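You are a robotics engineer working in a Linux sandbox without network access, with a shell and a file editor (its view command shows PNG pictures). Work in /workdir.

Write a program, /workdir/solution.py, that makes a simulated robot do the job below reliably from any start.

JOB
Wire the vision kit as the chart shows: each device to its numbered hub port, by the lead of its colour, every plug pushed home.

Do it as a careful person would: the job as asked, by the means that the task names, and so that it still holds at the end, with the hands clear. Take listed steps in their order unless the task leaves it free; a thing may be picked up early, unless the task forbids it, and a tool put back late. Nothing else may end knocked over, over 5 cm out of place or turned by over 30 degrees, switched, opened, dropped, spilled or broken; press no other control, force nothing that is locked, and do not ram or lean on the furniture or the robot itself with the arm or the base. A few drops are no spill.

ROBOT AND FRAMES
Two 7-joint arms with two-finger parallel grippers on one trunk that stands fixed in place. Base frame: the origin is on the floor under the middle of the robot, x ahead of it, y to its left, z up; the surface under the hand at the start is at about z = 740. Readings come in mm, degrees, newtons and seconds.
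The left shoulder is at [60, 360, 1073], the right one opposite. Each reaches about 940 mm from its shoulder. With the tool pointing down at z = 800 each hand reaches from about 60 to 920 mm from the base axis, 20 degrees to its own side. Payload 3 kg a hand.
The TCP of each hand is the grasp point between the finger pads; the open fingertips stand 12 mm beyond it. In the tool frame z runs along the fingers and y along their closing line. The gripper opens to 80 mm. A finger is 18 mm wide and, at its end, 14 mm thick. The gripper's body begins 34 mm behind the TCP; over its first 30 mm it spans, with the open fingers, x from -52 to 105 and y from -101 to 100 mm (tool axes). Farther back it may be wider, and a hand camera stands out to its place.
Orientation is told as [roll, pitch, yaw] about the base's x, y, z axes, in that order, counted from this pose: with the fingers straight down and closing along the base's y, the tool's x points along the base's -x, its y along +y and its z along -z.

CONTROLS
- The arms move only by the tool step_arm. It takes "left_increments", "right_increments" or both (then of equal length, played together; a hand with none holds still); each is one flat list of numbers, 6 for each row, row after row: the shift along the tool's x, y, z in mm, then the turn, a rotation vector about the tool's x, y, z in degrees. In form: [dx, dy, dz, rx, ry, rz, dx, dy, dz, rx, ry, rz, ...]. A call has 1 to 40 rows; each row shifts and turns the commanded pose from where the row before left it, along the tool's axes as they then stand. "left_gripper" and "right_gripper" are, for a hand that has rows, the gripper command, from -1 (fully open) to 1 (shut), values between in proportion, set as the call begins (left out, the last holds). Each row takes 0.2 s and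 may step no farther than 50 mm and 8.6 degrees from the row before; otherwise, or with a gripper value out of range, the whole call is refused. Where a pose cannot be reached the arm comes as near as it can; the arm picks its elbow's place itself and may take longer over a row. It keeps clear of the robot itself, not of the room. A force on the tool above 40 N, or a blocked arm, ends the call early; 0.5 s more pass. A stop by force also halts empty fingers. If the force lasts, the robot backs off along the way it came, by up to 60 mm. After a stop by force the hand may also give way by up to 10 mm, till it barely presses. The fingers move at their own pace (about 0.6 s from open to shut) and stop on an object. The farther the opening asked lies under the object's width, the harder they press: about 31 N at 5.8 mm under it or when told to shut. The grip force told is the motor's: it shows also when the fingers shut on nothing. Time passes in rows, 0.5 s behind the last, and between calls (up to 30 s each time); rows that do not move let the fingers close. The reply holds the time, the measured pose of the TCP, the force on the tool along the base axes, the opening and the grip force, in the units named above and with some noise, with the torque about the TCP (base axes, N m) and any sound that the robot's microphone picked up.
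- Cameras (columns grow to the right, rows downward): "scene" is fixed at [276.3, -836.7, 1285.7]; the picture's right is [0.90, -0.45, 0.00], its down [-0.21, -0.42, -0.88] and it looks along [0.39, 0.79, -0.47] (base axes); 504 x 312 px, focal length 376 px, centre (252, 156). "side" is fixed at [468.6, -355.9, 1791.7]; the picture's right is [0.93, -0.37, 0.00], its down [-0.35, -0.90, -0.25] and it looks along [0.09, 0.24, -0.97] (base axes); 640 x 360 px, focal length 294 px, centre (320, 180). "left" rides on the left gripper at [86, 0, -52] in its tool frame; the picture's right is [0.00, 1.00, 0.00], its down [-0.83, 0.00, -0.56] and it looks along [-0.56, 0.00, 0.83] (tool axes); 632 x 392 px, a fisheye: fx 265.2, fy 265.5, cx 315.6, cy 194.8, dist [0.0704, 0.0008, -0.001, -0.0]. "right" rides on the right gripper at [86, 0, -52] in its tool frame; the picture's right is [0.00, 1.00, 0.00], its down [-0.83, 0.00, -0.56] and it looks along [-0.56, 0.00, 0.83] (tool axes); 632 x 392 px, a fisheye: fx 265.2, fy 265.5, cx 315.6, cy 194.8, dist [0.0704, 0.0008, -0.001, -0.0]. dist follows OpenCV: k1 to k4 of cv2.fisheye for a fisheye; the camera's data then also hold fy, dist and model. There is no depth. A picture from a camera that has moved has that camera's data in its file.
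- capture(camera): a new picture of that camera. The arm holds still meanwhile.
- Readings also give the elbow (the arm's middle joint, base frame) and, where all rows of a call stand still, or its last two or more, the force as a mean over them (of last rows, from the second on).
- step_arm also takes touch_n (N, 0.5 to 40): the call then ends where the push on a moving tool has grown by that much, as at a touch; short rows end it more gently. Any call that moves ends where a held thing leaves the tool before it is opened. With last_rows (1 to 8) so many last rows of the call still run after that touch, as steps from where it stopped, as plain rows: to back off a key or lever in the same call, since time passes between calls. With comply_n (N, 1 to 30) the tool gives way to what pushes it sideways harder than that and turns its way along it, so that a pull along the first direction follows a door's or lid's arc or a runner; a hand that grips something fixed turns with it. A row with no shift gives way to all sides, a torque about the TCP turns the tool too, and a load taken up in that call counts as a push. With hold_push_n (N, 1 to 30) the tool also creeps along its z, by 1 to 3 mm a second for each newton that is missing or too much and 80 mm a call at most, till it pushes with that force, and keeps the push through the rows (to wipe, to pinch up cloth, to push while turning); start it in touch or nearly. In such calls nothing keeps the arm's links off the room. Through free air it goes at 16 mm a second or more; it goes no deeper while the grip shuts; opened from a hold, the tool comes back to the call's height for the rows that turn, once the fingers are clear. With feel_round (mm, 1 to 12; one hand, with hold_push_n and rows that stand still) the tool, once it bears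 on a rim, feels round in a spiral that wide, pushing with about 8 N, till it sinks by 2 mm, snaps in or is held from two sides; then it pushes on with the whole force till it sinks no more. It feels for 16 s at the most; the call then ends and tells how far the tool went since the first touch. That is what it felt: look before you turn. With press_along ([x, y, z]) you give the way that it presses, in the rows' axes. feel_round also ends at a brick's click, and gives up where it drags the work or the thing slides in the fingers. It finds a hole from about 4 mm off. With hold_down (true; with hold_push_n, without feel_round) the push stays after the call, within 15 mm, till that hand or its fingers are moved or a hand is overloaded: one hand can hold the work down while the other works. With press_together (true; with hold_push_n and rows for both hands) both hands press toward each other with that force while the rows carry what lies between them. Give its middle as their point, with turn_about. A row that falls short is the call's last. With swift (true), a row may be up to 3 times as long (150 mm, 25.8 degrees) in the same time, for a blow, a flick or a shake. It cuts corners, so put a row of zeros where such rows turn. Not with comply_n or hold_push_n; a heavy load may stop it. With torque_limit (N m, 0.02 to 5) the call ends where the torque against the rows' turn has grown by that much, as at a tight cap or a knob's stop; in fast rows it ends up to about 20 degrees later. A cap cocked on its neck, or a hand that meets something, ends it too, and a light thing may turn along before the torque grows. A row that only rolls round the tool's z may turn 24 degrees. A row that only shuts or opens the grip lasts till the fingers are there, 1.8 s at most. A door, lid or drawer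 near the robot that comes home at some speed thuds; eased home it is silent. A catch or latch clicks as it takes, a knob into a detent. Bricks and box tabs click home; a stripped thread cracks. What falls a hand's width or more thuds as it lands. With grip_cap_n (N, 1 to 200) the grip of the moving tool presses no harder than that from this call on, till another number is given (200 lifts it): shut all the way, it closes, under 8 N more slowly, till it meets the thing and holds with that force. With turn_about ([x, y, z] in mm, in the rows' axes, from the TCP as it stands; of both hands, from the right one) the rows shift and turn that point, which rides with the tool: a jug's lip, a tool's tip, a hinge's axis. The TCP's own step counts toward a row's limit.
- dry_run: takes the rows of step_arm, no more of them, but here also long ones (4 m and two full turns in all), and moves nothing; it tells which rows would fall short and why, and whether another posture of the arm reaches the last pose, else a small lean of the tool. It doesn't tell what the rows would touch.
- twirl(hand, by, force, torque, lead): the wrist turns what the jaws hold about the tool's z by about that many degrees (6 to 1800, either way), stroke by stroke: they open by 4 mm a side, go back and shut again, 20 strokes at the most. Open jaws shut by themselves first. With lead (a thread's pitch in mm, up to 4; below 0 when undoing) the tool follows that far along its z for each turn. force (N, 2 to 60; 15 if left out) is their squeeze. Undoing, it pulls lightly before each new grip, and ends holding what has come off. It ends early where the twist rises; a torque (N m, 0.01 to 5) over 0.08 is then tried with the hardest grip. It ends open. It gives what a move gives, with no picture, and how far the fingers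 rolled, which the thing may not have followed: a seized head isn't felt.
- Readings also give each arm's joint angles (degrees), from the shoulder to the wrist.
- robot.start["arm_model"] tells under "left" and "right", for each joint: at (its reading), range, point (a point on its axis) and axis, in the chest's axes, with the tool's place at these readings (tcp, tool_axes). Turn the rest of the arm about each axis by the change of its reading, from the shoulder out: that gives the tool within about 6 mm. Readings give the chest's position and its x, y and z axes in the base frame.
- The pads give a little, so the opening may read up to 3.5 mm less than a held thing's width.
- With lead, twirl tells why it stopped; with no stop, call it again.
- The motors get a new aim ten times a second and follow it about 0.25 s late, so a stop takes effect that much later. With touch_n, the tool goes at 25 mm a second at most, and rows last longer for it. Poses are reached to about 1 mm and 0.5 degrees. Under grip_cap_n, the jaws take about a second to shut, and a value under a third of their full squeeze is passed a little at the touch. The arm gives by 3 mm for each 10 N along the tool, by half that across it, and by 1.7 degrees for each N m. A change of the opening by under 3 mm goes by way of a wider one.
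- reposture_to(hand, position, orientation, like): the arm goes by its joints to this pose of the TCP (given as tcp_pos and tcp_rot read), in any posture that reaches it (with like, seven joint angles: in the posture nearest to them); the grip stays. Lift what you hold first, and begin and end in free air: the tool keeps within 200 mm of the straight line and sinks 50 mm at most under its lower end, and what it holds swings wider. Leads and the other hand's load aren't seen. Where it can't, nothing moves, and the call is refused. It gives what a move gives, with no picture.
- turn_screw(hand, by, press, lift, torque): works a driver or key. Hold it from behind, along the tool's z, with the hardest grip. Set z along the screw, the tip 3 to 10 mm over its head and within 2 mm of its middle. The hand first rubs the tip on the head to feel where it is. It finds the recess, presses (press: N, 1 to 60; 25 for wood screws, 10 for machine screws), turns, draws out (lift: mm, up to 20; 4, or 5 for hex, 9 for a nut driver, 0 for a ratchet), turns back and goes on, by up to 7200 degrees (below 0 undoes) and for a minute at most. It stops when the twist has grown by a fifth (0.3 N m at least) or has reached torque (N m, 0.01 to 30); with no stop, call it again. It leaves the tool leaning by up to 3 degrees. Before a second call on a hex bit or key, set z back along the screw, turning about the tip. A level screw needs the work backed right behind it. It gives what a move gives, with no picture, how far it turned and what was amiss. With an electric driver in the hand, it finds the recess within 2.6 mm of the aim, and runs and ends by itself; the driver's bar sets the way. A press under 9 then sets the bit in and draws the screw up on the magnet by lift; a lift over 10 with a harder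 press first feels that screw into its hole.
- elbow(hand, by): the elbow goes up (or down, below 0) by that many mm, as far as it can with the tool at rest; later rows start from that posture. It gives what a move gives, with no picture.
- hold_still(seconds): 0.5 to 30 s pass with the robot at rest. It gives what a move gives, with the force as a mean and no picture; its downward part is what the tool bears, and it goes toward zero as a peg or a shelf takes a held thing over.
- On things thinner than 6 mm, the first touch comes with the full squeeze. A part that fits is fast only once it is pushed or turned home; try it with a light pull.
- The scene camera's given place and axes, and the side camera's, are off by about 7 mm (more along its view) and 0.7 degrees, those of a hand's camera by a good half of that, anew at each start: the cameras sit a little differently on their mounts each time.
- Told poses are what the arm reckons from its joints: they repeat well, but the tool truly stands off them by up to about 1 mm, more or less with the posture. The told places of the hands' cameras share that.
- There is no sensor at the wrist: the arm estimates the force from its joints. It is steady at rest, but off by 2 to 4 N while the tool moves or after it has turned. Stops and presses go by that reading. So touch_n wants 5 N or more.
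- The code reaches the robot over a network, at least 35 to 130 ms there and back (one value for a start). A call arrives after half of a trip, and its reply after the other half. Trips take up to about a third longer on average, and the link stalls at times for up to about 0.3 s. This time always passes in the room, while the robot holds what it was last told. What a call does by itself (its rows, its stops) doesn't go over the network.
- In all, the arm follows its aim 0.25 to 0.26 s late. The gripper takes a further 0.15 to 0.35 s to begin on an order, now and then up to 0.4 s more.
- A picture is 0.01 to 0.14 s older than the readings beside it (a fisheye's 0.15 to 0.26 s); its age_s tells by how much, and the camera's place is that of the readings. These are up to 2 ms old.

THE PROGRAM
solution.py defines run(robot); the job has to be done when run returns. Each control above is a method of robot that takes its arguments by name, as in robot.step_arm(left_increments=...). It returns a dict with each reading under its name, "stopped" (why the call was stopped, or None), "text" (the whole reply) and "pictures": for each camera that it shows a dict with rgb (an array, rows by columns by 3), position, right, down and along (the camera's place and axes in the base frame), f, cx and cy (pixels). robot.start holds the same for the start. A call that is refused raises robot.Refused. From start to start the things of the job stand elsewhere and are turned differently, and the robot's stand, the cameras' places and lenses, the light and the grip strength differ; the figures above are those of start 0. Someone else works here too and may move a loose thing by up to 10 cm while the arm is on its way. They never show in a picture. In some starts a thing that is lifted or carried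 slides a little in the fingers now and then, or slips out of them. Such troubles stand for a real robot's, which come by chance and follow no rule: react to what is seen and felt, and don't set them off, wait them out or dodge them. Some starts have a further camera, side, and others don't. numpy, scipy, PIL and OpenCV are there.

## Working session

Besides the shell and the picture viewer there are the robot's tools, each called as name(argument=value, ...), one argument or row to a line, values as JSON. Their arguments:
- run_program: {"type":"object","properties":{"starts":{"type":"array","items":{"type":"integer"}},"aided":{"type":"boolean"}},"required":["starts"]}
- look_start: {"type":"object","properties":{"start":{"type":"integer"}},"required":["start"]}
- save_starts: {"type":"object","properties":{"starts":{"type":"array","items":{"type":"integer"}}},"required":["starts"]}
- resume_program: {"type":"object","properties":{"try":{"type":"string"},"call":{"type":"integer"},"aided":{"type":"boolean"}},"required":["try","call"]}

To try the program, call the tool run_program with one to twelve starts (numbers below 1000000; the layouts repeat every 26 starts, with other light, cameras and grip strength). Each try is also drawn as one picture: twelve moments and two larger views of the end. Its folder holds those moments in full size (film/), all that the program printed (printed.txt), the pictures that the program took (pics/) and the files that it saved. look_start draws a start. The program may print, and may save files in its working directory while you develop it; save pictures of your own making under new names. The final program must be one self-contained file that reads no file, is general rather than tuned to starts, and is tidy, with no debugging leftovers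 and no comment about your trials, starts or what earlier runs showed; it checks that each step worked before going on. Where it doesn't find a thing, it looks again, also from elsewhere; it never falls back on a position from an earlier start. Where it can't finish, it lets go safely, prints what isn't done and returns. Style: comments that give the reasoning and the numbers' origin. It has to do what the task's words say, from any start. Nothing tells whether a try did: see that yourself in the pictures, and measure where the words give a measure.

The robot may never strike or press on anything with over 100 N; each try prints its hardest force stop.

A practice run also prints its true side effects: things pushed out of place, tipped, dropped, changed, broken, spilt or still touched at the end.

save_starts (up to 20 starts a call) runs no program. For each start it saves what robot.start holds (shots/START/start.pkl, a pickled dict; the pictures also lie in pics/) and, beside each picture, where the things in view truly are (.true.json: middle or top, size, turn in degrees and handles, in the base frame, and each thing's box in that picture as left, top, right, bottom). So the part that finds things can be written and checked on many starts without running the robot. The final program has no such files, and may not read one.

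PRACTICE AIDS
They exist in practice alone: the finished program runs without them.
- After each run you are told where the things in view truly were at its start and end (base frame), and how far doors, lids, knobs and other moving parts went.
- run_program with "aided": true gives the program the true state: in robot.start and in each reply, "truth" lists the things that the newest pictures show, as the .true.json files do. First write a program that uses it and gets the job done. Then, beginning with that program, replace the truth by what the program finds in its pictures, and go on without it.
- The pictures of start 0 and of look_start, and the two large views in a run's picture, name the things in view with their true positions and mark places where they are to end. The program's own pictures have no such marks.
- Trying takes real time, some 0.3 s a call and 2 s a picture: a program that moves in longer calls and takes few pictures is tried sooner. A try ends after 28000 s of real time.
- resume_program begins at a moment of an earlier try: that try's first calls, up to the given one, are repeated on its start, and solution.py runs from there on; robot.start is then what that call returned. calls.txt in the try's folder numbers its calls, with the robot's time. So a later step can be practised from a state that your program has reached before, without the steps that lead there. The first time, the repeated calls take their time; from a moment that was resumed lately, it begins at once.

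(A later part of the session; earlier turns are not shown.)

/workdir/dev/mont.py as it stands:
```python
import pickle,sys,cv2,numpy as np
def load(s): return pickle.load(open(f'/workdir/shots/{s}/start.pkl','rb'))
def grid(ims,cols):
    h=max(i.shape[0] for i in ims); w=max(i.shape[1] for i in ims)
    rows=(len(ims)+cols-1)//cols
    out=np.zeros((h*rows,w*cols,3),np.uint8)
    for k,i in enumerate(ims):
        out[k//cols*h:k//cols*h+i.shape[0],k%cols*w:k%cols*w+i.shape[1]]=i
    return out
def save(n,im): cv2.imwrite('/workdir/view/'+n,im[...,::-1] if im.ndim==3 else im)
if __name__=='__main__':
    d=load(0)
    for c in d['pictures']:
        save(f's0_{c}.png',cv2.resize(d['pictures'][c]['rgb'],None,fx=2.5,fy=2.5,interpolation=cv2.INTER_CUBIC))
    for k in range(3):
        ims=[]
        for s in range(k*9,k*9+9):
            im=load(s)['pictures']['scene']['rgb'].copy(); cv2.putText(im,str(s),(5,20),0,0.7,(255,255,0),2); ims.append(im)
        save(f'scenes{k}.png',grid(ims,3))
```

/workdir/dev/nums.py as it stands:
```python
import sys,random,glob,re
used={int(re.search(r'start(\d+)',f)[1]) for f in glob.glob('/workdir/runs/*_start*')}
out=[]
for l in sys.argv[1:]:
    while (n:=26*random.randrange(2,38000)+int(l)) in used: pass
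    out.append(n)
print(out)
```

```bash
cd /workdir; grep -v '#DEV$' dev/src/80_job.py
```

```text
# --------------------------------------------------------------------------------------------
# Doing the job
# --------------------------------------------------------------------------------------------

MOST_ACTIONS = 60    # twelve are needed at the least


class Job:
    """What is known of the kit and the leads, and the steps that wire them."""

    def __init__(self, robot):
        # Until the kit is found, its frame only says which part of a picture is table.
        x, y, _ = np.mean([robot.start[f"{name}_tcp_pos"] for name in ("left", "right")], axis=0)
        self.hands = [Hand(robot, name, Pose([x + 230, y, TABLE_Z])) for name in ("left", "right")]
        self.first_views = [View(hand, robot.start["pictures"][hand.name]) for hand in self.hands]
        self.hand = None     # the one at work; the other is parked
        self.wiring = {}     # colour: its two sockets
        self.seated = {}     # socket: the grasp with which its plug was pushed home
        self.loose = {}      # colour: where its loose plugs were last seen
        self.in_the_way = set()    # colours of the leads that are yet to be set aside
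        self.tried = []      # the hand's pose at each grasp so far
        self.shifts = defaultdict(list)    # colour: how it was shifted since a plug of it went in
        self.daring = 0      # bits of other leads that the fingers may brush; grows when stuck

    def use(self, hand):
        """Make that hand the working one."""
        if hand is not self.hand:
            for other in self.hands:
                if other is not hand:
                    other.park()
            self.hand = hand
        return hand

    def empty_sockets(self, colour):
        return [socket for socket in self.wiring[colour] if socket not in self.seated]

    # ---- Getting ready

    def find_kit(self):
        """Locate the kit in the first pictures, or else from three more places."""
        views = self.first_views
        for shift in ((0, 120, 40), (0, -240, 0), (80, 120, 40), None):
            found = locate_kit(views)
            if found:
                kit = self.hands[0].kit @ found
                for hand in self.hands:
                    hand.kit = kit
                return
            if shift:
                views = [hand.look_from(hand.pose().shifted(shift))
                         for hand in self.hands[::np.sign(shift[1])]]
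        raise Trouble("the kit was not found")

    def calibrate_hand(self, hand):
        """Look at the sockets on the hand's side from four places, and calibrate on them."""
        self.use(hand)
        spots = [tool_pose((-110, hand.side * 200, 150), 0, 10),
                 *(tool_pose((-60, hand.side * y, 100), 0, 25) for y in (300, 180, 60))]
        for nudge in ((0, 0, 0), (-15, 30, 15), (-30, -25, 30)):
            views = [hand.look_from(spot.shifted(nudge)) for spot in spots]
            before = hand.kit, hand.mount
            if calibrate(hand, views):
                return views
            hand.kit, hand.mount = before
        raise Trouble(f"the {hand.name} camera could not be calibrated")

    def read_wiring(self, views):
        """Read the name plates, then the chart, until two readings of it agree."""
        plates, readings = read_plates(views), []
        for z in (130, 80):
            plates = plates or read_plates([
                self.use(hand).look_from(tool_pose((-70, hand.side * y, z), 0, 20))
                for hand in self.hands for y in (340, 255, 170)])
        if not plates:
            raise Trouble("the name plates could not be read")
        # The chart leans back behind the hub; from these spots above the hub it fills the view.
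        spots = (0, 70, 290), (0, 20, 300), (-40, 130, 310), (30, 50, 320), (-70, 0, 300)
        for hand, (x, y, z) in itertools.product(self.hands, spots):
            self.use(hand).rise()
            chart = read_chart(hand.look_from(tool_pose((x, hand.side * y, z), 0, 45)))
            if chart and chart in readings:
                return {colour: (plates[name], port) for colour, (name, port) in chart.items()}
            readings.append(chart)
        raise Trouble("the chart could not be read")

    # ---- Looking at the leads

    def scan(self, x, y, earlier=()):
        """All leads, as three views round that spot of the table and any earlier ones show them."""
        base_y = self.hand.kit.outer([x, y, 0])[1]
        hand = self.use(max(self.hands, key=lambda h: h.side * base_y + 70 * (h is self.hand)))
        hand.rise()
        # The camera is 86 mm behind the TCP and sees forward from straight below itself.
        x, y = np.clip(x + 10, -200, -45), np.clip(y, -480, 480)
        views = list(earlier)
        for back, aside in ((0, 55), (90, 0), (0, -55)):
            pose = tool_pose((x - back, y + hand.side * aside, TRAVEL_Z))
            while not hand.reaches(pose):
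                pose = pose.shifted([-5, 5 * hand.side, 0])
            views.append(hand.look_from(pose, opening=FULL_OPENING))
        hand.unwind()
        leads = {colour: Lead(views, colour) for colour in self.wiring}
        for colour, sockets in self.wiring.items():
            for socket in self.seated.keys() & sockets:
                if abs(SOCKETS[socket] - y) < 150 and not leads[colour].fills(socket):
                    del self.seated[socket]
        return leads

    def note_plugs(self, lead, y):
        """Bring up to date where the lead's plugs lie within the range of a scan."""
        elsewhere = [at for at in self.loose.get(lead.colour, []) if abs(at[1] - y) > 170]
        here = [plug.pose.at for plug in lead.plugs]
        elsewhere = [at for at in elsewhere if all(length(at - seen) > 25 for seen in here)]
        self.loose[lead.colour] = (here + elsewhere)[:len(self.empty_sockets(lead.colour))]

    def survey(self):
        """Look over the whole row, from the working hand's end."""
        for y in self.hand.side * np.array([310, 105, -105, -310]):
            for colour, lead in self.scan(-70, y).items():
                if self.empty_sockets(colour):
                    self.note_plugs(lead, y)

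    def find(self, colour):
        """A scan that shows the lead's loose plugs from near by, if any does.

        One plug is enough: if its twin is hidden, moving the one will bring out the other.
        """
        known = self.loose.get(colour) or [seat_of(socket) for socket in self.empty_sockets(colour)]
        spots = np.vstack([np.mean(known, axis=0)[:2], lattice((-60, -200), range(-450, 451, 180))])
        for socket in self.seated.keys() & self.wiring[colour]:
            spots[0, 1] = np.clip(spots[0, 1], SOCKETS[socket] - TRAIL, SOCKETS[socket] + TRAIL)
            spots = spots[np.abs(spots[:, 1] - SOCKETS[socket]) < SPAN]
        for x, y in sorted(spots, key=lambda at: length(at - spots[0])):
            leads = self.scan(x, y)
            self.note_plugs(leads[colour], y)
            if leads[colour].plugs:
                middle = np.mean(self.loose[colour], axis=0)
                if abs(middle[1] - y) > 70 or abs(min(middle[0], -55) - min(x, -55)) > 70:
                    leads = self.scan(*middle[:2])
                    self.note_plugs(leads[colour], middle[1])
            if leads[colour].plugs:
                break
        return leads

    def order(self):
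        """The unfinished leads, the most urgent first.

        They are wired from the hub outward, so each one's second plug lies outside the cords
        wired so far. Of two that are as far out, the one that will bury fewer plugs is first;
        a wired cord stands 170 mm out from the kit.
        """
        def rank(colour):
            ends = [SOCKETS[socket] for socket in self.wiring[colour]]
            way = max((abs(at[1] - ends[0]) for at in self.loose[colour]), default=0)
            if colour in self.in_the_way:
                return 0, way
            buried = sum(min(ends) < y < max(ends) and x > -170
                         for other in self.loose.keys() - {colour} for x, y, _ in self.loose[other])
            begun = len(self.shifts[colour])
            return len(self.empty_sockets(colour)), abs(ends[0]), buried, -begun, way

        return sorted(filter(self.empty_sockets, self.wiring), key=rank)

    def lies_aside(self, lead):
        """Whether the lead's plugs and legs lie beyond the ends of the row."""
        side = np.sign(DEVICES[self.wiring[lead.colour][0]])
        places = [at for plug in lead.plugs for at in (plug.pose.at, knee(plug))]
        return min((side * at[1] for at in places), default=0) > 410

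    # ---- Handling them

    def take(self, plug, grasp, colour):
        """Lower the hand and shut it. True if it holds the plug or cord."""
        _, hand, pose, opening, held = grasp
        self.use(hand).rise()
        first_try = all(length(pose.at - tried.at) > 10 for tried in self.tried)
        self.tried.append(pose)
        up = -pose.axes[:, 2] if plug.cord is None else Z    # a seated plug may be held aslant
        hover = pose.shifted(75 * up)
        view = hand.look_from(hover.at_height(TRAVEL_Z), hover, opening=opening)
        target = plug.pose.outer(PLUG_CORE) if held else plug.cord[length(plug.cord - pose.at) < 20]
        depths = view.depth_in(colour, target)
        if np.mean(depths < -2.5) > 0.3:
            return False    # it has been moved since the scan
        if hand.move(pose.shifted(22 * up), speed=70):
            hand.move(pose, speed=25, touch_n=9)
        if length(hand.pose().at - pose.at) > 2.5:
            return False
        if hand.pose().at[2] > pose.at[2] + 0.3:
            hand.move(pose, rest=1, touch_n=9)
        hand.grip(0)
        # A grip wider than the plug's sides may have caught a cord too, so try another first.
        return hand.holds(held) and not (first_try and hand.opening() > 14.5)

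    def let_go(self, colour, opening=RELEASE_OPENING):
        """Open, wider still above the cords, and rise; shed the lead if it hangs on a finger."""
        hand, low = self.hand, self.hand.pose()
        hand.grip(min(max(opening, hand.opening() + 4), FULL_OPENING))
        hand.move(low.shifted(20 * Z), speed=60)
        hand.move(low.shifted(60 * Z), speed=50, opening=min(hand.opening() + 14, FULL_OPENING))
        for side in (1, -1, 1, -1):
            if not hand.look_from(hand.pose().at_height(TRAVEL_Z)).shows_hooked(colour):
                return
            self.shed(side)

    def shed(self, side):
        """Tip a lead off the ledge behind the pad of the finger on that side.

        At 65 degrees it slips on the rubber, and still falls clear of the lower finger.
        """
        level = tool_pose((-170, np.clip(self.hand.pose().at[1], -450, 450), TRAVEL_Z))
        rolled = level @ Pose(axes=turn(-65 * side * X))
        self.hand.move(level, rolled, rolled.shifted(-40 * Z), rolled, level, speed=120,
                       opening=FULL_OPENING)

    def set_down(self, route):
        """Carry what is held along the route, till it touches the table.

        Low over the table a cord can snag, so there the hand stops at a slight pull.
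        """
        hand = self.hand
        feeling = {"touch_n": 8} if all(pose.at[2] <= CARRY_Z for pose in route) else {}
        if not hand.move(*route[:-1], speed=90, **feeling):
            route = [hand.pose().at_height(route[-1].at[2])]
        if hand.opening() > 1:
            hand.move(route[-1].shifted(1.5 * Z), speed=25, touch_n=8)

    def keep_on_table(self, colour):
        """Draw a lead that is held near the edge back in, unless it is seen to lie safely.

        A plug that hangs over the edge pulls the lead to the floor once it is let go, and a
        strand that lies on a finger is lifted and may swing its plug out there.
        """
        held = self.hand.pose()
        if held.at[0] < 45 - BENCH_DEPTH and self.hand.opening() > 1:
            view = self.hand.look()
            x = view.at_height(np.argwhere(view.leads[colour])[:, ::-1], 0.0)[:, 0]
            inward = np.sum((x > held.at[0] + 60) & (x < 0))
            # The held strand itself covers up to 1000 pixels of the fingers.
            if inward < 100 or np.sum(view.leads[colour] & view.hidden) > 1400:
                safe = held.shifted(150 * X)
                self.set_down([held.shifted(25 * Z), safe.shifted(25 * Z), safe])

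    def push_home(self, route):
        """Carry the plug to before its socket, feel for the hole and push. True if it snaps in."""
        hand, ready = self.hand, route[-1]
        if not (hand.move(*route[:-1], speed=120) and hand.holds(plug=True)):
            return False
        for reach in (4, 8):
            if not (hand.move(ready, speed=50) and hand.holds(plug=True)):
                return False
            hand.push(rows=3, feel_round=reach)
            if hand.heard("snap"):
                return True
        return False

    def leave_seated(self, socket, grasp):
        """Let go of a plug that is home, and back off along the fingers so as not to brush it."""
        hand = self.hand
        hand.grip(RELEASE_OPENING)
        self.seated[socket] = grasp._replace(pose=hand.pose(), opening=RELEASE_OPENING)
        hand.move(hand.pose() @ Pose(-60 * Z), speed=80)

    def deliver(self, plan, colour):
        """Plug the held plug in, or else lay it before its socket to take it afresh."""
        if self.push_home(plan.route):
            self.leave_seated(plan.socket, plan.grasp)
            return True
        if self.hand.opening() > 1:
            back = self.hand.pose().shifted(-25 * X)
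            spot = Pose((-110, back.at[1], lowest(28)), plan.grasp.held.axes.T)
            height = max(back.at[2], TRAVEL_Z)
            self.set_down([back, back.at_height(height), spot.at_height(height),
                           spot.at_height(40), spot])
        self.let_go(colour)
        return False

    def press_again(self):
        """Push the seated plugs once more: a tug that popped one may have loosened others."""
        self.survey()
        colours = {socket: colour for colour, sockets in self.wiring.items() for socket in sockets}
        for socket, grasp in sorted(self.seated.items(), key=lambda seat: seat[1].hand.side):
            if self.take(seated_plug(socket), grasp, colours[socket]):
                self.hand.push(rows=6)
                self.leave_seated(socket, grasp)
                continue
            if self.hand.opening() < 10:
                del self.seated[socket]
            self.let_go(colours[socket])
        for hand in self.hands:
            hand.jolted = False

    def choose(self, leads, colour):
        """The lead to move, and how. One that lies across the due one would be taken along."""
        for other in self.wiring:
            across = other != colour and leads[colour].lies_under(other)
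            if across and (plan := Planner(self, leads, other).make_way()):
                return other, plan
        return colour, Planner(self, leads, colour).best()

    def act(self, colour):
        """Do one thing toward wiring that lead. False if nothing can be done for it now."""
        leads = self.find(colour)
        given_up = len(self.shifts[colour]) > 5
        if colour in self.in_the_way and (self.lies_aside(leads[colour]) or given_up):
            self.in_the_way.remove(colour)
            self.shifts[colour].clear()
            return True
        due = colour
        colour, plan = self.choose(leads, due)
        if plan and not plan.grasp.held and not leads[colour].shows_height(plan.grasp.pose.at):
            # A twisted lead's bend stands on edge, and in one view that looks like lying flat.
            leads = self.scan(*plan.grasp.pose.at[:2], leads[colour].views)
            colour, plan = self.choose(leads, due)
        if not plan:
            return False
        hand, place = plan.grasp.hand, plan.plug.pose.at
        if not self.take(plan.plug, plan.grasp, colour):
            hand.jolted |= plan.socket in self.seated
            self.let_go(colour)
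            return True
        self.loose[colour] = [at for at in self.loose[colour] if at is not place]
        if self.seated.pop(plan.socket, None):
            hand.move(plan.route[0], speed=25)
            hand.jolted = False
        if plan.socket and self.deliver(plan, colour):
            self.shifts[colour].clear()
            return True
        if not plan.socket:
            self.shifts[colour].append(plan.action)
            self.set_down(plan.route)
            self.keep_on_table(colour)
            self.let_go(colour, plan.release)
        self.loose[colour] = [hand.pose().outer(plan.grasp.pose.inner(place)) * [1, 1, 0]]
        return True

    def wire(self):
        """Do the whole job, or raise Trouble."""
        self.find_kit()
        views = [view for hand in self.hands[::-1] for view in self.calibrate_hand(hand)]
        self.wiring = self.read_wiring(views)
        self.survey()
        # The outermost devices' leads come last; till then they would be buried or run over.
        self.in_the_way = {colour for colour, (device, _) in self.wiring.items()
                           if abs(DEVICES[device]) == max(DEVICES.values())}
        for count in itertools.count():
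            if any(hand.jolted for hand in self.hands):
                self.press_again()
            if not self.order():
                self.survey()
                if not self.order():
                    return
            if count == MOST_ACTIONS:
                raise Trouble("too many attempts failed")
            for daring in (0, 15, 60, 250):
                self.daring = daring
                if any(self.act(colour) for colour in self.order()):
                    self.hand.jolted |= daring > 15    # it may have trodden on a wired cord
                    break
            else:
                raise Trouble("the remaining plugs were not found or cannot be reached")

    def finish(self):
        """Let go of what is held, clear the hands, and tell what isn't done."""
        for hand in self.hands:
            if hand.reading("finger_force") > 10:
                hand.move(hand.pose().at_height(lowest(28)), touch_n=8)
                hand.grip(RELEASE_OPENING)
            hand.park()
        missing = [f"{colour} plug in {socket}"
                   for colour in self.wiring for socket in self.empty_sockets(colour)]
        if missing or not self.wiring:
            print("Not done:", ", ".join(missing) or "no lead is wired")
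        else:
            print("All twelve plugs are home as the chart shows.")


def run(robot):
    job = Job(robot)
    try:
        job.wire()
    except (Trouble, robot.Refused) as trouble:
        print("Stopped:", trouble)
    finally:
        job.finish()
```

```bash
cd /workdir/dev; cp ../solution.py final_049.py; python3 nums.py 24 25 0 1 2 3 4 5 6 7 8 9
```

```text
[289534, 1039, 875472, 967487, 168690, 946689, 659338, 397363, 621484, 611449, 757362, 618367]
```

run_program(
  starts=[289534,1039,875472,967487,168690,946689,659338,397363,621484,611449,757362,618367],
)

```text
start 289534: the program ran to its end; ended at 707 s after 411 calls; force stops 0; side effects: none; picture: runs/050_start289534/film.png
truly, at the start (base frame, mm): yellow lead middle [655.0, 41.0, 743.0]; yellow plug middle [703.0, 150.0, 746.0], turned -35.0 degrees; yellow plug middle [741.0, 120.0, 746.0], turned -39.0 degrees; red lead middle [544.0, 207.0, 743.0]; red plug middle [568.0, 323.0, 746.0], turned -23.0 degrees; red plug middle [612.0, 304.0, 746.0], turned -23.0 degrees; white lead middle [649.0, -59.0, 743.0]; white plug middle [736.0, 17.0, 746.0], turned -59.0 degrees; white plug middle [749.0, -1.0, 746.0], turned -50.0 degrees; green lead middle [666.0, 195.0, 743.0]; green plug middle [722.0, 299.0, 746.0], turned -40.0 degrees; green plug middle [759.0, 268.0, 746.0], turned -40.0 degrees; purple lead middle [664.0, -342.0, 743.0]; purple plug middle [714.0, -236.0, 746.0], turned -37.0 degrees; purple plug middle [753.0, -265.0, 746.0], turned -37.0 degrees; blue lead middle [668.0, -213.0, 743.0]
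truly, at the end (base frame, mm): yellow lead middle [684.0, 260.0, 764.0]; yellow plug middle [776.0, 390.0, 785.0], turned -90.0 degrees; yellow plug middle [776.0, 135.0, 785.0], turned -90.0 degrees; red lead middle [680.0, 183.0, 763.0]; red plug middle [775.0, 305.0, 784.0], turned -90.0 degrees; red plug middle [775.0, 67.0, 785.0], turned -90.0 degrees; white lead middle [672.0, 126.0, 760.0]; white plug middle [776.0, 220.0, 785.0], turned -90.0 degrees; white plug middle [776.0, 33.0, 785.0], turned -89.0 degrees; green lead middle [677.0, -9.0, 762.0]; green plug middle [776.0, 101.0, 785.0], turned -90.0 degrees; green plug middle [776.0, -120.0, 785.0], turned -90.0 degrees; purple lead middle [675.0, -100.0, 763.0]; purple plug middle [776.0, -1.0, 785.0], turned -90.0 degrees; purple plug middle [775.0, -205.0, 786.0], turned -90.0 degrees; blue lead middle [683.0, -161.0, 766.0]
All twelve plugs are home as the chart shows.

start 1039: the program ran to its end; ended at 795 s after 444 calls; force stops 0; side effects: none; picture: runs/050_start1039/film.png
truly, at the start (base frame, mm): yellow lead middle [649.0, 113.0, 743.0]; yellow plug middle [739.0, 198.0, 746.0], turned -56.0 degrees; yellow plug middle [751.0, 154.0, 746.0], turned -48.0 degrees; red lead middle [505.0, 304.0, 739.0]; red plug middle [580.0, 396.0, 746.0], turned -51.0 degrees; red plug middle [610.0, 358.0, 746.0], turned -51.0 degrees; white lead middle [627.0, 19.0, 744.0]; white plug middle [723.0, 82.0, 747.0], turned -69.0 degrees; white plug middle [745.0, 44.0, 746.0], turned -69.0 degrees; green lead middle [604.0, 103.0, 746.0]; green plug middle [615.0, 218.0, 746.0], turned -18.0 degrees; green plug middle [659.0, 210.0, 747.0], turned -16.0 degrees;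 purple lead middle [643.0, -320.0, 743.0]; purple plug middle [685.0, -210.0, 746.0], turned -33.0 degrees; purple plug middle [726.0, -237.0, 746.0], turned -33.0 degrees; blue lead middle [605.0, -166.0, 743.0]
truly, at the end (base frame, mm): yellow lead middle [684.0, 264.0, 766.0]; yellow plug middle [776.0, 390.0, 785.0], turned -90.0 degrees; yellow plug middle [776.0, 135.0, 785.0], turned -90.0 degrees; red lead middle [679.0, 184.0, 765.0]; red plug middle [776.0, 305.0, 785.0], turned -90.0 degrees; red plug middle [776.0, 67.0, 785.0], turned -90.0 degrees; white lead middle [690.0, 130.0, 766.0]; white plug middle [776.0, 220.0, 785.0], turned 90.0 degrees; white plug middle [776.0, 33.0, 785.0], turned 90.0 degrees; green lead middle [677.0, -7.0, 763.0]; green plug middle [776.0, 101.0, 785.0], turned -90.0 degrees; green plug middle [776.0, -120.0, 785.0], turned -90.0 degrees; purple lead middle [674.0, -101.0, 762.0]; purple plug middle [776.0, -1.0, 785.0], turned -90.0 degrees; purple plug middle [776.0, -205.0, 785.0], turned -90.0 degrees; blue lead middle [683.0, -160.0, 768.0]
All twelve plugs are home as the chart shows.

start 875472: the program ran to its end; ended at 736 s after 446 calls; force stops 0; side effects: none; picture: runs/050_start875472/film.png
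truly, at the start (base frame, mm): yellow lead middle [609.0, -1.0, 743.0]; yellow plug middle [715.0, 50.0, 746.0], turned -76.0 degrees; yellow plug middle [727.0, 3.0, 746.0], turned -76.0 degrees; red lead middle [511.0, 226.0, 740.0]; red plug middle [617.0, 277.0, 746.0], turned -76.0 degrees; red plug middle [629.0, 231.0, 746.0], turned -76.0 degrees; white lead middle [628.0, -172.0, 743.0]; white plug middle [712.0, -89.0, 746.0], turned -57.0 degrees; white plug middle [738.0, -129.0, 746.0], turned -57.0 degrees; green lead middle [689.0, 25.0, 748.0]; green plug middle [734.0, 132.0, 746.0], turned -33.0 degrees; green plug middle [774.0, 106.0, 746.0], turned -33.0 degrees; purple lead middle [629.0, -439.0, 744.0]; purple plug middle [734.0, -383.0, 747.0], turned -75.0 degrees; purple plug middle [747.0, -430.0, 746.0], turned -72.0 degrees; blue lead middle [674.0, -377.0, 743.0]
truly, at the end (base frame, mm): yellow lead middle [684.0, 110.0, 765.0]; yellow plug middle [776.0, 240.0, 784.0], turned -90.0 degrees; yellow plug middle [776.0, -15.0, 785.0], turned -90.0 degrees; red lead middle [679.0, 35.0, 765.0]; red plug middle [776.0, 155.0, 785.0], turned -90.0 degrees; red plug middle [776.0, -83.0, 785.0], turned -89.0 degrees; white lead middle [672.0, -23.0, 761.0]; white plug middle [776.0, 70.0, 785.0], turned -90.0 degrees; white plug middle [776.0, -117.0, 785.0], turned -91.0 degrees; green lead middle [677.0, -155.0, 763.0]; green plug middle [776.0, -49.0, 785.0], turned -90.0 degrees; green plug middle [776.0, -270.0, 785.0], turned -90.0 degrees; purple lead middle [675.0, -256.0, 769.0]; purple plug middle [776.0, -355.0, 785.0], turned 90.0 degrees; purple plug middle [776.0, -151.0, 785.0], turned 180.0 degrees; blue lead middle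 [682.0, -310.0, 772.0]
All twelve plugs are home as the chart shows.

start 967487: the program ran to its end; ended at 672 s after 389 calls; force stops 0; side effects: none; picture: runs/050_start967487/film.png
truly, at the start (base frame, mm): yellow lead middle [661.0, 75.0, 743.0]; yellow plug middle [691.0, 180.0, 746.0], turned -14.0 degrees; yellow plug middle [738.0, 169.0, 746.0], turned -14.0 degrees; red lead middle [571.0, 343.0, 743.0]; red plug middle [674.0, 401.0, 746.0], turned -72.0 degrees; red plug middle [689.0, 355.0, 746.0], turned -72.0 degrees; white lead middle [638.0, -36.0, 743.0]; white plug middle [703.0, 62.0, 746.0], turned -45.0 degrees; white plug middle [737.0, 28.0, 746.0], turned -45.0 degrees; green lead middle [560.0, 112.0, 743.0]; green plug middle [605.0, 221.0, 746.0], turned -34.0 degrees; green plug middle [645.0, 193.0, 746.0], turned -34.0 degrees; purple lead middle [607.0, -298.0, 743.0]; purple plug middle [699.0, -224.0, 746.0], turned -63.0 degrees; purple plug middle [721.0, -267.0, 746.0], turned -63.0 degrees; blue lead middle [621.0, -192.0, 743.0]
truly, at the end (base frame, mm): yellow lead middle [685.0, 265.0, 766.0]; yellow plug middle [776.0, 390.0, 786.0], turned -90.0 degrees; yellow plug middle [776.0, 135.0, 785.0], turned -90.0 degrees; red lead middle [679.0, 185.0, 766.0]; red plug middle [776.0, 305.0, 785.0], turned -90.0 degrees; red plug middle [776.0, 67.0, 785.0], turned -90.0 degrees; white lead middle [672.0, 126.0, 762.0]; white plug middle [776.0, 220.0, 785.0], turned -90.0 degrees; white plug middle [776.0, 33.0, 785.0], turned -90.0 degrees; green lead middle [677.0, -8.0, 763.0]; green plug middle [776.0, 101.0, 785.0], turned -90.0 degrees; green plug middle [776.0, -120.0,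 785.0], turned -90.0 degrees; purple lead middle [674.0, -102.0, 763.0]; purple plug middle [776.0, -1.0, 785.0], turned -90.0 degrees; purple plug middle [776.0, -205.0, 785.0], turned -90.0 degrees; blue lead middle [683.0, -160.0, 768.0]
All twelve plugs are home as the chart shows.

start 168690: the program ran to its end; ended at 707 s after 430 calls; force stops 0; side effects: none; picture: runs/050_start168690/film.png
truly, at the start (base frame, mm): yellow lead middle [646.0, 43.0, 743.0]; yellow plug middle [698.0, 146.0, 746.0], turned -34.0 degrees; yellow plug middle [738.0, 119.0, 746.0], turned -35.0 degrees; red lead middle [574.0, 259.0, 743.0]; red plug middle [583.0, 377.0, 746.0], turned -16.0 degrees; red plug middle [629.0, 363.0, 746.0], turned -16.0 degrees; white lead middle [630.0, -63.0, 743.0]; white plug middle [686.0, 41.0, 746.0], turned -40.0 degrees; white plug middle [723.0, 10.0, 746.0], turned -40.0 degrees; green lead middle [663.0, 179.0, 743.0]; green plug middle [742.0, 268.0, 746.0], turned -53.0 degrees; green plug middle [770.0, 229.0, 747.0], turned -53.0 degrees; purple lead middle [605.0, -279.0, 743.0]; purple plug middle [695.0, -202.0, 746.0], turned -60.0 degrees; purple plug middle [716.0, -243.0, 746.0], turned -63.0 degrees; blue lead middle [665.0, -175.0, 743.0]
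truly, at the end (base frame, mm): yellow lead middle [684.0, 263.0, 765.0]; yellow plug middle [776.0, 390.0, 785.0], turned -90.0 degrees; yellow plug middle [776.0, 135.0, 785.0], turned -90.0 degrees; red lead middle [680.0, 185.0, 765.0]; red plug middle [776.0, 305.0, 785.0], turned -90.0 degrees; red plug middle [776.0, 67.0, 785.0], turned -90.0 degrees; white lead middle [672.0, 125.0, 761.0]; white plug middle [776.0, 220.0, 785.0], turned -89.0 degrees; white plug middle [775.0, 33.0, 785.0], turned -89.0 degrees; green lead middle [677.0, -8.0, 763.0]; green plug middle [776.0, 101.0, 785.0], turned -90.0 degrees; green plug middle [776.0, -120.0, 785.0], turned -90.0 degrees; purple lead middle [674.0, -102.0, 763.0]; purple plug middle [776.0, -1.0, 785.0], turned -90.0 degrees; purple plug middle [776.0, -205.0, 785.0], turned -90.0 degrees; blue lead middle [683.0, -161.0, 768.0]
All twelve plugs are home as the chart shows.

start 946689: the program ran to its end; ended at 733 s after 440 calls; force stops 0; side effects: none; picture: runs/050_start946689/film.png
truly, at the start (base frame, mm): yellow lead middle [623.0, 96.0, 743.0]; yellow plug middle [707.0, 179.0, 746.0], turned -57.0 degrees; yellow plug middle [733.0, 138.0, 746.0], turned -57.0 degrees; red lead middle [844.0, 341.0, 746.0]; red plug middle [814.0, 459.0, 747.0], turned -11.0 degrees; red plug middle [861.0, 449.0, 746.0], turned -11.0 degrees; white lead middle [596.0, -49.0, 743.0]; white plug middle [681.0, 33.0, 746.0], turned -58.0 degrees; white plug middle [707.0, -7.0, 746.0], turned -58.0 degrees; green lead middle [645.0, 237.0, 743.0]; green plug middle [751.0, 290.0, 746.0], turned -75.0 degrees; green plug middle [763.0, 244.0, 746.0], turned -75.0 degrees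; purple lead middle [685.0, -312.0, 743.0]; purple plug middle [732.0, -203.0, 746.0], turned -35.0 degrees; purple plug middle [771.0, -231.0, 746.0], turned -35.0 degrees; blue lead middle [634.0, -194.0, 743.0]
truly, at the end (base frame, mm): yellow lead middle [684.0, 259.0, 765.0]; yellow plug middle [776.0, 390.0, 785.0], turned -89.0 degrees; yellow plug middle [776.0, 135.0, 785.0], turned -90.0 degrees; red lead middle [706.0, 187.0, 777.0]; red plug middle [776.0, 305.0, 785.0], turned 90.0 degrees; red plug middle [776.0, 67.0, 785.0], turned 90.0 degrees; white lead middle [672.0, 126.0, 761.0]; white plug middle [776.0, 220.0, 785.0], turned -90.0 degrees; white plug middle [776.0, 33.0, 785.0], turned -90.0 degrees; green lead middle [677.0, -8.0, 763.0]; green plug middle [776.0, 101.0, 786.0], turned -90.0 degrees; green plug middle [776.0, -120.0, 786.0], turned -90.0 degrees; purple lead middle [674.0, -102.0, 763.0]; purple plug middle [776.0, -1.0, 785.0], turned -90.0 degrees; purple plug middle [776.0, -205.0, 785.0], turned -90.0 degrees; blue lead middle [683.0, -160.0, 767.0]
All twelve plugs are home as the chart shows.

start 659338: the program ran to its end; ended at 801 s after 476 calls; force stops 0; side effects: none; picture: runs/050_start659338/film.png
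truly, at the start (base frame, mm): yellow lead middle [624.0, -43.0, 743.0]; yellow plug middle [687.0, 56.0, 746.0], turned -45.0 degrees; yellow plug middle [722.0, 22.0, 746.0], turned -45.0 degrees; red lead middle [709.0, 179.0, 743.0]; red plug middle [733.0, 295.0, 746.0], turned -23.0 degrees; red plug middle [777.0, 275.0, 746.0], turned -23.0 degrees; white lead middle [630.0, -153.0, 743.0]; white plug middle [688.0, -51.0, 746.0], turned -42.0 degrees; white plug middle [724.0, -83.0, 746.0], turned -42.0 degrees; green lead middle [646.0, 134.0, 744.0]; green plug middle [759.0, 162.0, 747.0], turned -88.0 degrees; green plug middle [764.0, 115.0, 747.0], turned -89.0 degrees; purple lead middle [644.0, -284.0, 744.0]; purple plug middle [759.0, -252.0, 747.0], turned -86.0 degrees; purple plug middle [759.0, -301.0, 746.0], turned -85.0 degrees; blue lead middle [664.0, -257.0, 744.0]
truly, at the end (base frame, mm): yellow lead middle [684.0, 162.0, 766.0]; yellow plug middle [776.0, 290.0, 785.0], turned -90.0 degrees; yellow plug middle [776.0, 35.0, 785.0], turned -90.0 degrees; red lead middle [679.0, 87.0, 765.0]; red plug middle [776.0, 205.0, 785.0], turned -89.0 degrees; red plug middle [776.0, -33.0, 785.0], turned -90.0 degrees; white lead middle [672.0, 25.0, 761.0]; white plug middle [776.0, 120.0, 785.0], turned -90.0 degrees; white plug middle [776.0, -67.0, 785.0], turned -90.0 degrees; green lead middle [677.0, -107.0, 762.0]; green plug middle [776.0, 1.0, 785.0], turned -90.0 degrees; green plug middle [776.0, -220.0, 785.0], turned -90.0 degrees; purple lead middle [674.0, -203.0, 763.0]; purple plug middle [776.0, -101.0, 785.0], turned -90.0 degrees; purple plug middle [776.0, -305.0, 785.0], turned -90.0 degrees; blue lead middle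 [683.0, -261.0, 767.0]
All twelve plugs are home as the chart shows.

start 397363: the program ran to its end; ended at 807 s after 452 calls; force stops 0; side effects: none; picture: runs/050_start397363/film.png
truly, at the start (base frame, mm): yellow lead middle [603.0, 30.0, 743.0]; yellow plug middle [713.0, 72.0, 746.0], turned -81.0 degrees; yellow plug middle [720.0, 24.0, 746.0], turned -81.0 degrees; red lead middle [591.0, 174.0, 743.0]; red plug middle [627.0, 287.0, 746.0], turned -30.0 degrees; red plug middle [669.0, 263.0, 746.0], turned -30.0 degrees; white lead middle [648.0, -145.0, 743.0]; white plug middle [720.0, -52.0, 746.0], turned -50.0 degrees; white plug middle [751.0, -88.0, 746.0], turned -50.0 degrees; green lead middle [658.0, 65.0, 746.0]; green plug middle [699.0, 173.0, 746.0], turned -27.0 degrees; green plug middle [742.0, 151.0, 746.0], turned -27.0 degrees; purple lead middle [591.0, -384.0, 743.0]; purple plug middle [689.0, -317.0, 747.0], turned -66.0 degrees; purple plug middle [707.0, -361.0, 746.0], turned -68.0 degrees; blue lead middle [676.0, -268.0, 743.0]
truly, at the end (base frame, mm): yellow lead middle [684.0, 161.0, 765.0]; yellow plug middle [776.0, 290.0, 785.0], turned -89.0 degrees; yellow plug middle [776.0, 35.0, 785.0], turned -90.0 degrees; red lead middle [679.0, 84.0, 766.0]; red plug middle [776.0, 205.0, 785.0], turned -90.0 degrees; red plug middle [776.0, -33.0, 785.0], turned -90.0 degrees; white lead middle [672.0, 26.0, 761.0]; white plug middle [776.0, 120.0, 785.0], turned -90.0 degrees; white plug middle [776.0, -67.0, 785.0], turned -90.0 degrees; green lead middle [680.0, -117.0, 767.0]; green plug middle [775.0, -220.0, 786.0], turned 90.0 degrees; green plug middle [776.0, 1.0, 785.0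], turned -117.0 degrees; purple lead middle [673.0, -201.0, 766.0]; purple plug middle [776.0, -101.0, 785.0], turned -90.0 degrees; purple plug middle [776.0, -305.0, 785.0], turned -90.0 degrees; blue lead middle [682.0, -259.0, 770.0]
All twelve plugs are home as the chart shows.

start 621484: the program ran to its end; ended at 1034 s after 603 calls; force stops 0; side effects: none; picture: runs/050_start621484/film.png
truly, at the start (base frame, mm): yellow lead middle [593.0, -36.0, 744.0]; yellow plug middle [672.0, 55.0, 746.0], turned -53.0 degrees; yellow plug middle [701.0, 10.0, 747.0], turned -54.0 degrees; red lead middle [482.0, 238.0, 733.0]; red plug middle [593.0, 275.0, 746.0], turned -83.0 degrees; red plug middle [598.0, 227.0, 747.0], turned -83.0 degrees; white lead middle [617.0, -107.0, 743.0]; white plug middle [719.0, -46.0, 747.0], turned -68.0 degrees; white plug middle [733.0, -91.0, 746.0], turned -71.0 degrees; green lead middle [691.0, 8.0, 743.0]; green plug middle [725.0, 121.0, 746.0], turned -28.0 degrees; green plug middle [767.0, 98.0, 746.0], turned -28.0 degrees; purple lead middle [590.0, -321.0, 743.0]; purple plug middle [700.0, -279.0, 747.0], turned -78.0 degrees; purple plug middle [708.0, -326.0, 746.0], turned -78.0 degrees; blue lead middle [648.0, -267.0, 744.0]
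truly, at the end (base frame, mm): yellow lead middle [684.0, 161.0, 766.0]; yellow plug middle [776.0, 290.0, 785.0], turned -90.0 degrees; yellow plug middle [776.0, 35.0, 785.0], turned -90.0 degrees; red lead middle [680.0, 84.0, 766.0]; red plug middle [776.0, 205.0, 785.0], turned -90.0 degrees; red plug middle [776.0, -33.0, 785.0], turned -90.0 degrees; white lead middle [672.0, 23.0, 761.0]; white plug middle [776.0, 120.0, 785.0], turned -90.0 degrees; white plug middle [776.0, -67.0, 785.0], turned -89.0 degrees; green lead middle [678.0, -108.0, 762.0]; green plug middle [775.0, 1.0, 786.0], turned -90.0 degrees; green plug middle [776.0, -220.0, 785.0], turned -90.0 degrees; purple lead middle [674.0, -203.0, 763.0]; purple plug middle [776.0, -101.0, 785.0], turned -90.0 degrees; purple plug middle [776.0, -305.0, 785.0], turned -90.0 degrees; blue lead middle [702.0, -262.0, 773.0]
All twelve plugs are home as the chart shows.

start 611449: the program ran to its end; ended at 706 s after 416 calls; force stops 1, the hardest at 40 N; side effects: none; picture: runs/050_start611449/film.png
truly, at the start (base frame, mm): yellow lead middle [606.0, 7.0, 743.0]; yellow plug middle [697.0, 82.0, 746.0], turned -62.0 degrees; yellow plug middle [719.0, 39.0, 746.0], turned -62.0 degrees; red lead middle [506.0, 278.0, 739.0]; red plug middle [615.0, 323.0, 746.0], turned -80.0 degrees; red plug middle [623.0, 275.0, 746.0], turned -80.0 degrees; white lead middle [624.0, -125.0, 743.0]; white plug middle [708.0, -42.0, 746.0], turned -57.0 degrees; white plug middle [734.0, -82.0, 746.0], turned -57.0 degrees; green lead middle [640.0, 84.0, 743.0]; green plug middle [705.0, 170.0, 746.0], turned -31.0 degrees; green plug middle [745.0, 144.0, 746.0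], turned -31.0 degrees; purple lead middle [601.0, -374.0, 743.0]; purple plug middle [698.0, -307.0, 746.0], turned -67.0 degrees; purple plug middle [717.0, -352.0, 746.0], turned -67.0 degrees; blue lead middle [656.0, -288.0, 743.0]
truly, at the end (base frame, mm): yellow lead middle [683.0, 160.0, 764.0]; yellow plug middle [775.0, 289.0, 784.0], turned -90.0 degrees; yellow plug middle [776.0, 35.0, 785.0], turned -90.0 degrees; red lead middle [679.0, 86.0, 765.0]; red plug middle [776.0, 205.0, 785.0], turned -90.0 degrees; red plug middle [776.0, -33.0, 785.0], turned -90.0 degrees; white lead middle [672.0, 25.0, 761.0]; white plug middle [776.0, 120.0, 785.0], turned -90.0 degrees; white plug middle [776.0, -67.0, 785.0], turned -90.0 degrees; green lead middle [678.0, -99.0, 763.0]; green plug middle [776.0, 1.0, 785.0], turned -90.0 degrees; green plug middle [776.0, -220.0, 785.0], turned -90.0 degrees; purple lead middle [674.0, -203.0, 764.0]; purple plug middle [776.0, -101.0, 785.0], turned -90.0 degrees; purple plug middle [776.0, -305.0, 785.0], turned -90.0 degrees; blue lead middle [683.0, -260.0, 768.0]
All twelve plugs are home as the chart shows.

start 757362: the program ran to its end; ended at 970 s after 563 calls; force stops 0; side effects: none; picture: runs/050_start757362/film.png
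truly, at the start (base frame, mm): yellow lead middle [649.0, -5.0, 743.0]; yellow plug middle [720.0, 89.0, 746.0], turned -49.0 degrees; yellow plug middle [751.0, 53.0, 746.0], turned -49.0 degrees; red lead middle [591.0, 283.0, 743.0]; red plug middle [683.0, 357.0, 746.0], turned -63.0 degrees; red plug middle [705.0, 314.0, 746.0], turned -63.0 degrees; white lead middle [610.0, -164.0, 743.0]; white plug middle [678.0, -67.0, 746.0], turned -47.0 degrees; white plug middle [711.0, -102.0, 746.0], turned -47.0 degrees; green lead middle [653.0, 135.0, 743.0]; green plug middle [732.0, 223.0, 746.0], turned -54.0 degrees; green plug middle [761.0, 184.0, 746.0], turned -54.0 degrees; purple lead middle [631.0, -328.0, 744.0]; purple plug middle [746.0, -290.0, 746.0], turned -79.0 degrees; purple plug middle [741.0, -322.0, 746.0], turned -74.0 degrees; blue lead middle [623.0, -283.0, 744.0]
truly, at the end (base frame, mm): yellow lead middle [684.0, 161.0, 765.0]; yellow plug middle [776.0, 290.0, 785.0], turned -90.0 degrees; yellow plug middle [776.0, 35.0, 785.0], turned -90.0 degrees; red lead middle [680.0, 84.0, 766.0]; red plug middle [776.0, 205.0, 785.0], turned -90.0 degrees; red plug middle [776.0, -33.0, 785.0], turned -90.0 degrees; white lead middle [672.0, 26.0, 761.0]; white plug middle [776.0, 120.0, 785.0], turned -89.0 degrees; white plug middle [776.0, -67.0, 785.0], turned -90.0 degrees; green lead middle [677.0, -116.0, 763.0]; green plug middle [776.0, 1.0, 785.0], turned -90.0 degrees; green plug middle [775.0, -220.0, 784.0], turned -92.0 degrees; purple lead middle [674.0, -197.0, 765.0]; purple plug middle [776.0, -101.0, 785.0], turned -90.0 degrees; purple plug middle [776.0, -305.0, 785.0], turned -90.0 degrees; blue lead middle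 [683.0, -260.0, 769.0]
All twelve plugs are home as the chart shows.

start 618367: the program ran to its end; ended at 785 s after 445 calls; force stops 0; side effects: none; picture: runs/050_start618367/film.png
truly, at the start (base frame, mm): yellow lead middle [606.0, 86.0, 743.0]; yellow plug middle [693.0, 165.0, 746.0], turned -60.0 degrees; yellow plug middle [717.0, 123.0, 746.0], turned -60.0 degrees; red lead middle [477.0, 340.0, 731.0]; red plug middle [583.0, 389.0, 747.0], turned -77.0 degrees; red plug middle [593.0, 342.0, 747.0], turned -77.0 degrees; white lead middle [621.0, -31.0, 743.0]; white plug middle [702.0, 55.0, 746.0], turned -55.0 degrees; white plug middle [729.0, 16.0, 746.0], turned -55.0 degrees; green lead middle [648.0, 174.0, 743.0]; green plug middle [730.0, 257.0, 746.0], turned -52.0 degrees; green plug middle [759.0, 219.0, 746.0], turned -52.0 degrees; purple lead middle [649.0, -328.0, 743.0]; purple plug middle [723.0, -237.0, 746.0], turned -51.0 degrees; purple plug middle [753.0, -274.0, 746.0], turned -51.0 degrees; blue lead middle [602.0, -141.0, 743.0]
truly, at the end (base frame, mm): yellow lead middle [683.0, 261.0, 767.0]; yellow plug middle [776.0, 390.0, 785.0], turned -90.0 degrees; yellow plug middle [776.0, 135.0, 785.0], turned -90.0 degrees; red lead middle [679.0, 185.0, 766.0]; red plug middle [776.0, 305.0, 785.0], turned -90.0 degrees; red plug middle [776.0, 67.0, 785.0], turned -90.0 degrees; white lead middle [672.0, 126.0, 762.0]; white plug middle [776.0, 220.0, 785.0], turned -90.0 degrees; white plug middle [776.0, 33.0, 785.0], turned -90.0 degrees; green lead middle [677.0, -6.0, 763.0]; green plug middle [776.0, 101.0, 785.0], turned -90.0 degrees; green plug middle [776.0, -120.0,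 785.0], turned -90.0 degrees; purple lead middle [674.0, -100.0, 762.0]; purple plug middle [776.0, -1.0, 785.0], turned -90.0 degrees; purple plug middle [776.0, -205.0, 785.0], turned -90.0 degrees; blue lead middle [683.0, -161.0, 767.0]
All twelve plugs are home as the chart shows.
```

```bash
cd /workdir; head -5 runs/050_start621484/calls.txt; ls runs/050_start621484; ls runs/050_start621484/pics | tail -28; cat dev/pic.py; for r in runs/049_* runs/050_*; do echo "$r snap=$(grep -c snap $r/calls.txt) pop=$(grep -c pop $r/calls.txt) thud=$(grep -c thud $r/calls.txt) left=$(grep -c 'left the tool' $r/calls.txt)"; done
```

```text
1 4.5 s step_arm
2 7.0 s step_arm
3 7.1 s capture
4 8.9 s step_arm
5 9.0 s capture
calls.txt
film
film.png
pics
printed.txt
solution.py
613_left.json
613_left.png
615_left.json
615_left.png
627_left.json
627_left.png
629_left.json
629_left.png
631_left.json
631_left.png
634_left.json
634_left.png
636_left.json
636_left.png
638_left.json
638_left.png
642_right.json
642_right.png
644_right.json
644_right.png
646_right.json
646_right.png
649_right.json
649_right.png
651_right.json
651_right.png
653_right.json
653_right.png
import sys,glob,cv2,numpy as np
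from mont import grid
def pics(run):
    calls=[l.split() for l in open(f'/workdir/runs/{run}/calls.txt') if l[0].isdigit()]
    fs=sorted(glob.glob(f'/workdir/runs/{run}/pics/*.png'),key=lambda f:int(f.split('/')[-1].split('_')[0]))
    idx=[int(c[0]) for c in calls if c[3]=='capture']
    return dict(zip(idx,fs[len(fs)-len(idx):]))
if __name__=='__main__':
    ims=[]
    for a in sys.argv[1:]:
        run,lo,hi,*step=a.split(':')
        for i,f in [(i,f) for i,f in pics(run).items() if int(lo)<=i<=int(hi)][::int(step[0]) if step else 1]:
            im=cv2.resize(cv2.imread(f),(632,392)); im=cv2.convertScaleAbs(im,alpha=1.4); cv2.putText(im,f'{run} {i}',(5,20),0,.6,(255,255,255)); ims.append(cv2.resize(im,None,fx=.8,fy=.8,interpolation=cv2.INTER_AREA))
    cv2.imwrite('/workdir/view/a.png',grid(ims,min(3,len(ims))))
runs/049_start139149 snap=0 pop=0 thud=0 left=0
runs/049_start154017 snap=0 pop=0 thud=0 left=0
runs/049_start223015 snap=0 pop=0 thud=0 left=0
runs/049_start439624 snap=0 pop=0 thud=0 left=0
runs/049_start487182 snap=0 pop=0 thud=0 left=0
runs/049_start542398 snap=0 pop=0 thud=0 left=0
runs/049_start611976 snap=0 pop=0 thud=0 left=0
runs/049_start614948 snap=0 pop=0 thud=0 left=0
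runs/049_start710725 snap=0 pop=0 thud=0 left=0
runs/049_start865427 snap=0 pop=0 thud=0 left=0
runs/049_start883992 snap=0 pop=0 thud=0 left=0
runs/049_start91229 snap=0 pop=0 thud=0 left=0
runs/050_start1039 snap=0 pop=0 thud=0 left=0
runs/050_start168690 snap=0 pop=0 thud=0 left=0
runs/050_start289534 snap=0 pop=0 thud=0 left=0
runs/050_start397363 snap=0 pop=0 thud=0 left=0
runs/050_start611449 snap=0 pop=0 thud=0 left=0
runs/050_start618367 snap=0 pop=0 thud=0 left=0
runs/050_start621484 snap=0 pop=0 thud=0 left=0
runs/050_start659338 snap=0 pop=0 thud=0 left=0
runs/050_start757362 snap=0 pop=0 thud=0 left=0
runs/050_start875472 snap=0 pop=0 thud=0 left=0
runs/050_start946689 snap=0 pop=0 thud=0 left=0
runs/050_start967487 snap=0 pop=0 thud=0 left=0
```

```bash
cd /workdir; cat runs/049_*/calls.txt runs/050_*/calls.txt | cut -d' ' -f4- | sed 's/[0-9.]\+/N/g' | sort | uniq -c | sort -rn | head -20; cat runs/050_start621484/printed.txt; cat runs/050_start611449/printed.txt | cut -c1-300
cat > dev/blue.py <<'E'
import sys,glob,cv2,numpy as np,json
from mont import grid
# for each run: from the last survey, the views nearest to blue's two sockets
def last(run):
    fs=sorted(glob.glob(f'{run}/pics/*.png'),key=lambda f:int(f.split('/')[-1].split('_')[0]))[-12:]
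    return [(f,json.load(open(f[:-3]+'json'))) for f in fs]
HUB={12:-150,0:-100,11:-100,23:-100,**{k:50 for k in (1,2,3,9,16,18,19,22,24,25)}}
def proj(j,p):
    R=np.array([j['right'],j['down'],j['along']]); q=R@(np.array(p,float)-j['position'])
    a=np.arctan2(np.hypot(*q[:2]),q[2]); b=a*np.polyval(list(j['dist'])[::-1]+[1],a*a)
    return np.array([j['cx'],j['cy']])+j['f']*b*q[:2]/np.hypot(*q[:2])
ims=[]
for run in sys.argv[1:]:
    s=int(run.split('start')[1]); hy=HUB.get(s%26,-50); row=[]
    for dy in (-85,-340):
        p=[776,hy+dy,785]
        f,j=min(last(run),key=lambda fj:np.linalg.norm(np.array(fj[1]['position'])-p))
        c=proj(j,p); im=cv2.getRectSubPix(cv2.imread(f),(64,64),tuple(map(float,c)))
        row.append(cv2.convertScaleAbs(cv2.resize(im,(160,160),interpolation=cv2.INTER_CUBIC),alpha=1.3))
    im=np.hstack(row); cv2.putText(im,str(s),(3,155),0,.5,(0,255,255)); ims.append(cv2.copyMakeBorder(im,2,2,2,2,0))
cv2.imwrite('/workdir/view/blue.png',grid(ims,4))
E
cd dev; python3 blue.py ../runs/049_* ../runs/050_*; python3 pic.py 050_start621484:590:603
```

```text
   7397 step_arm
   3411 capture
     85 reposture_to
All twelve plugs are home as the chart shows.
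All twelve plugs are home as the chart shows.
```

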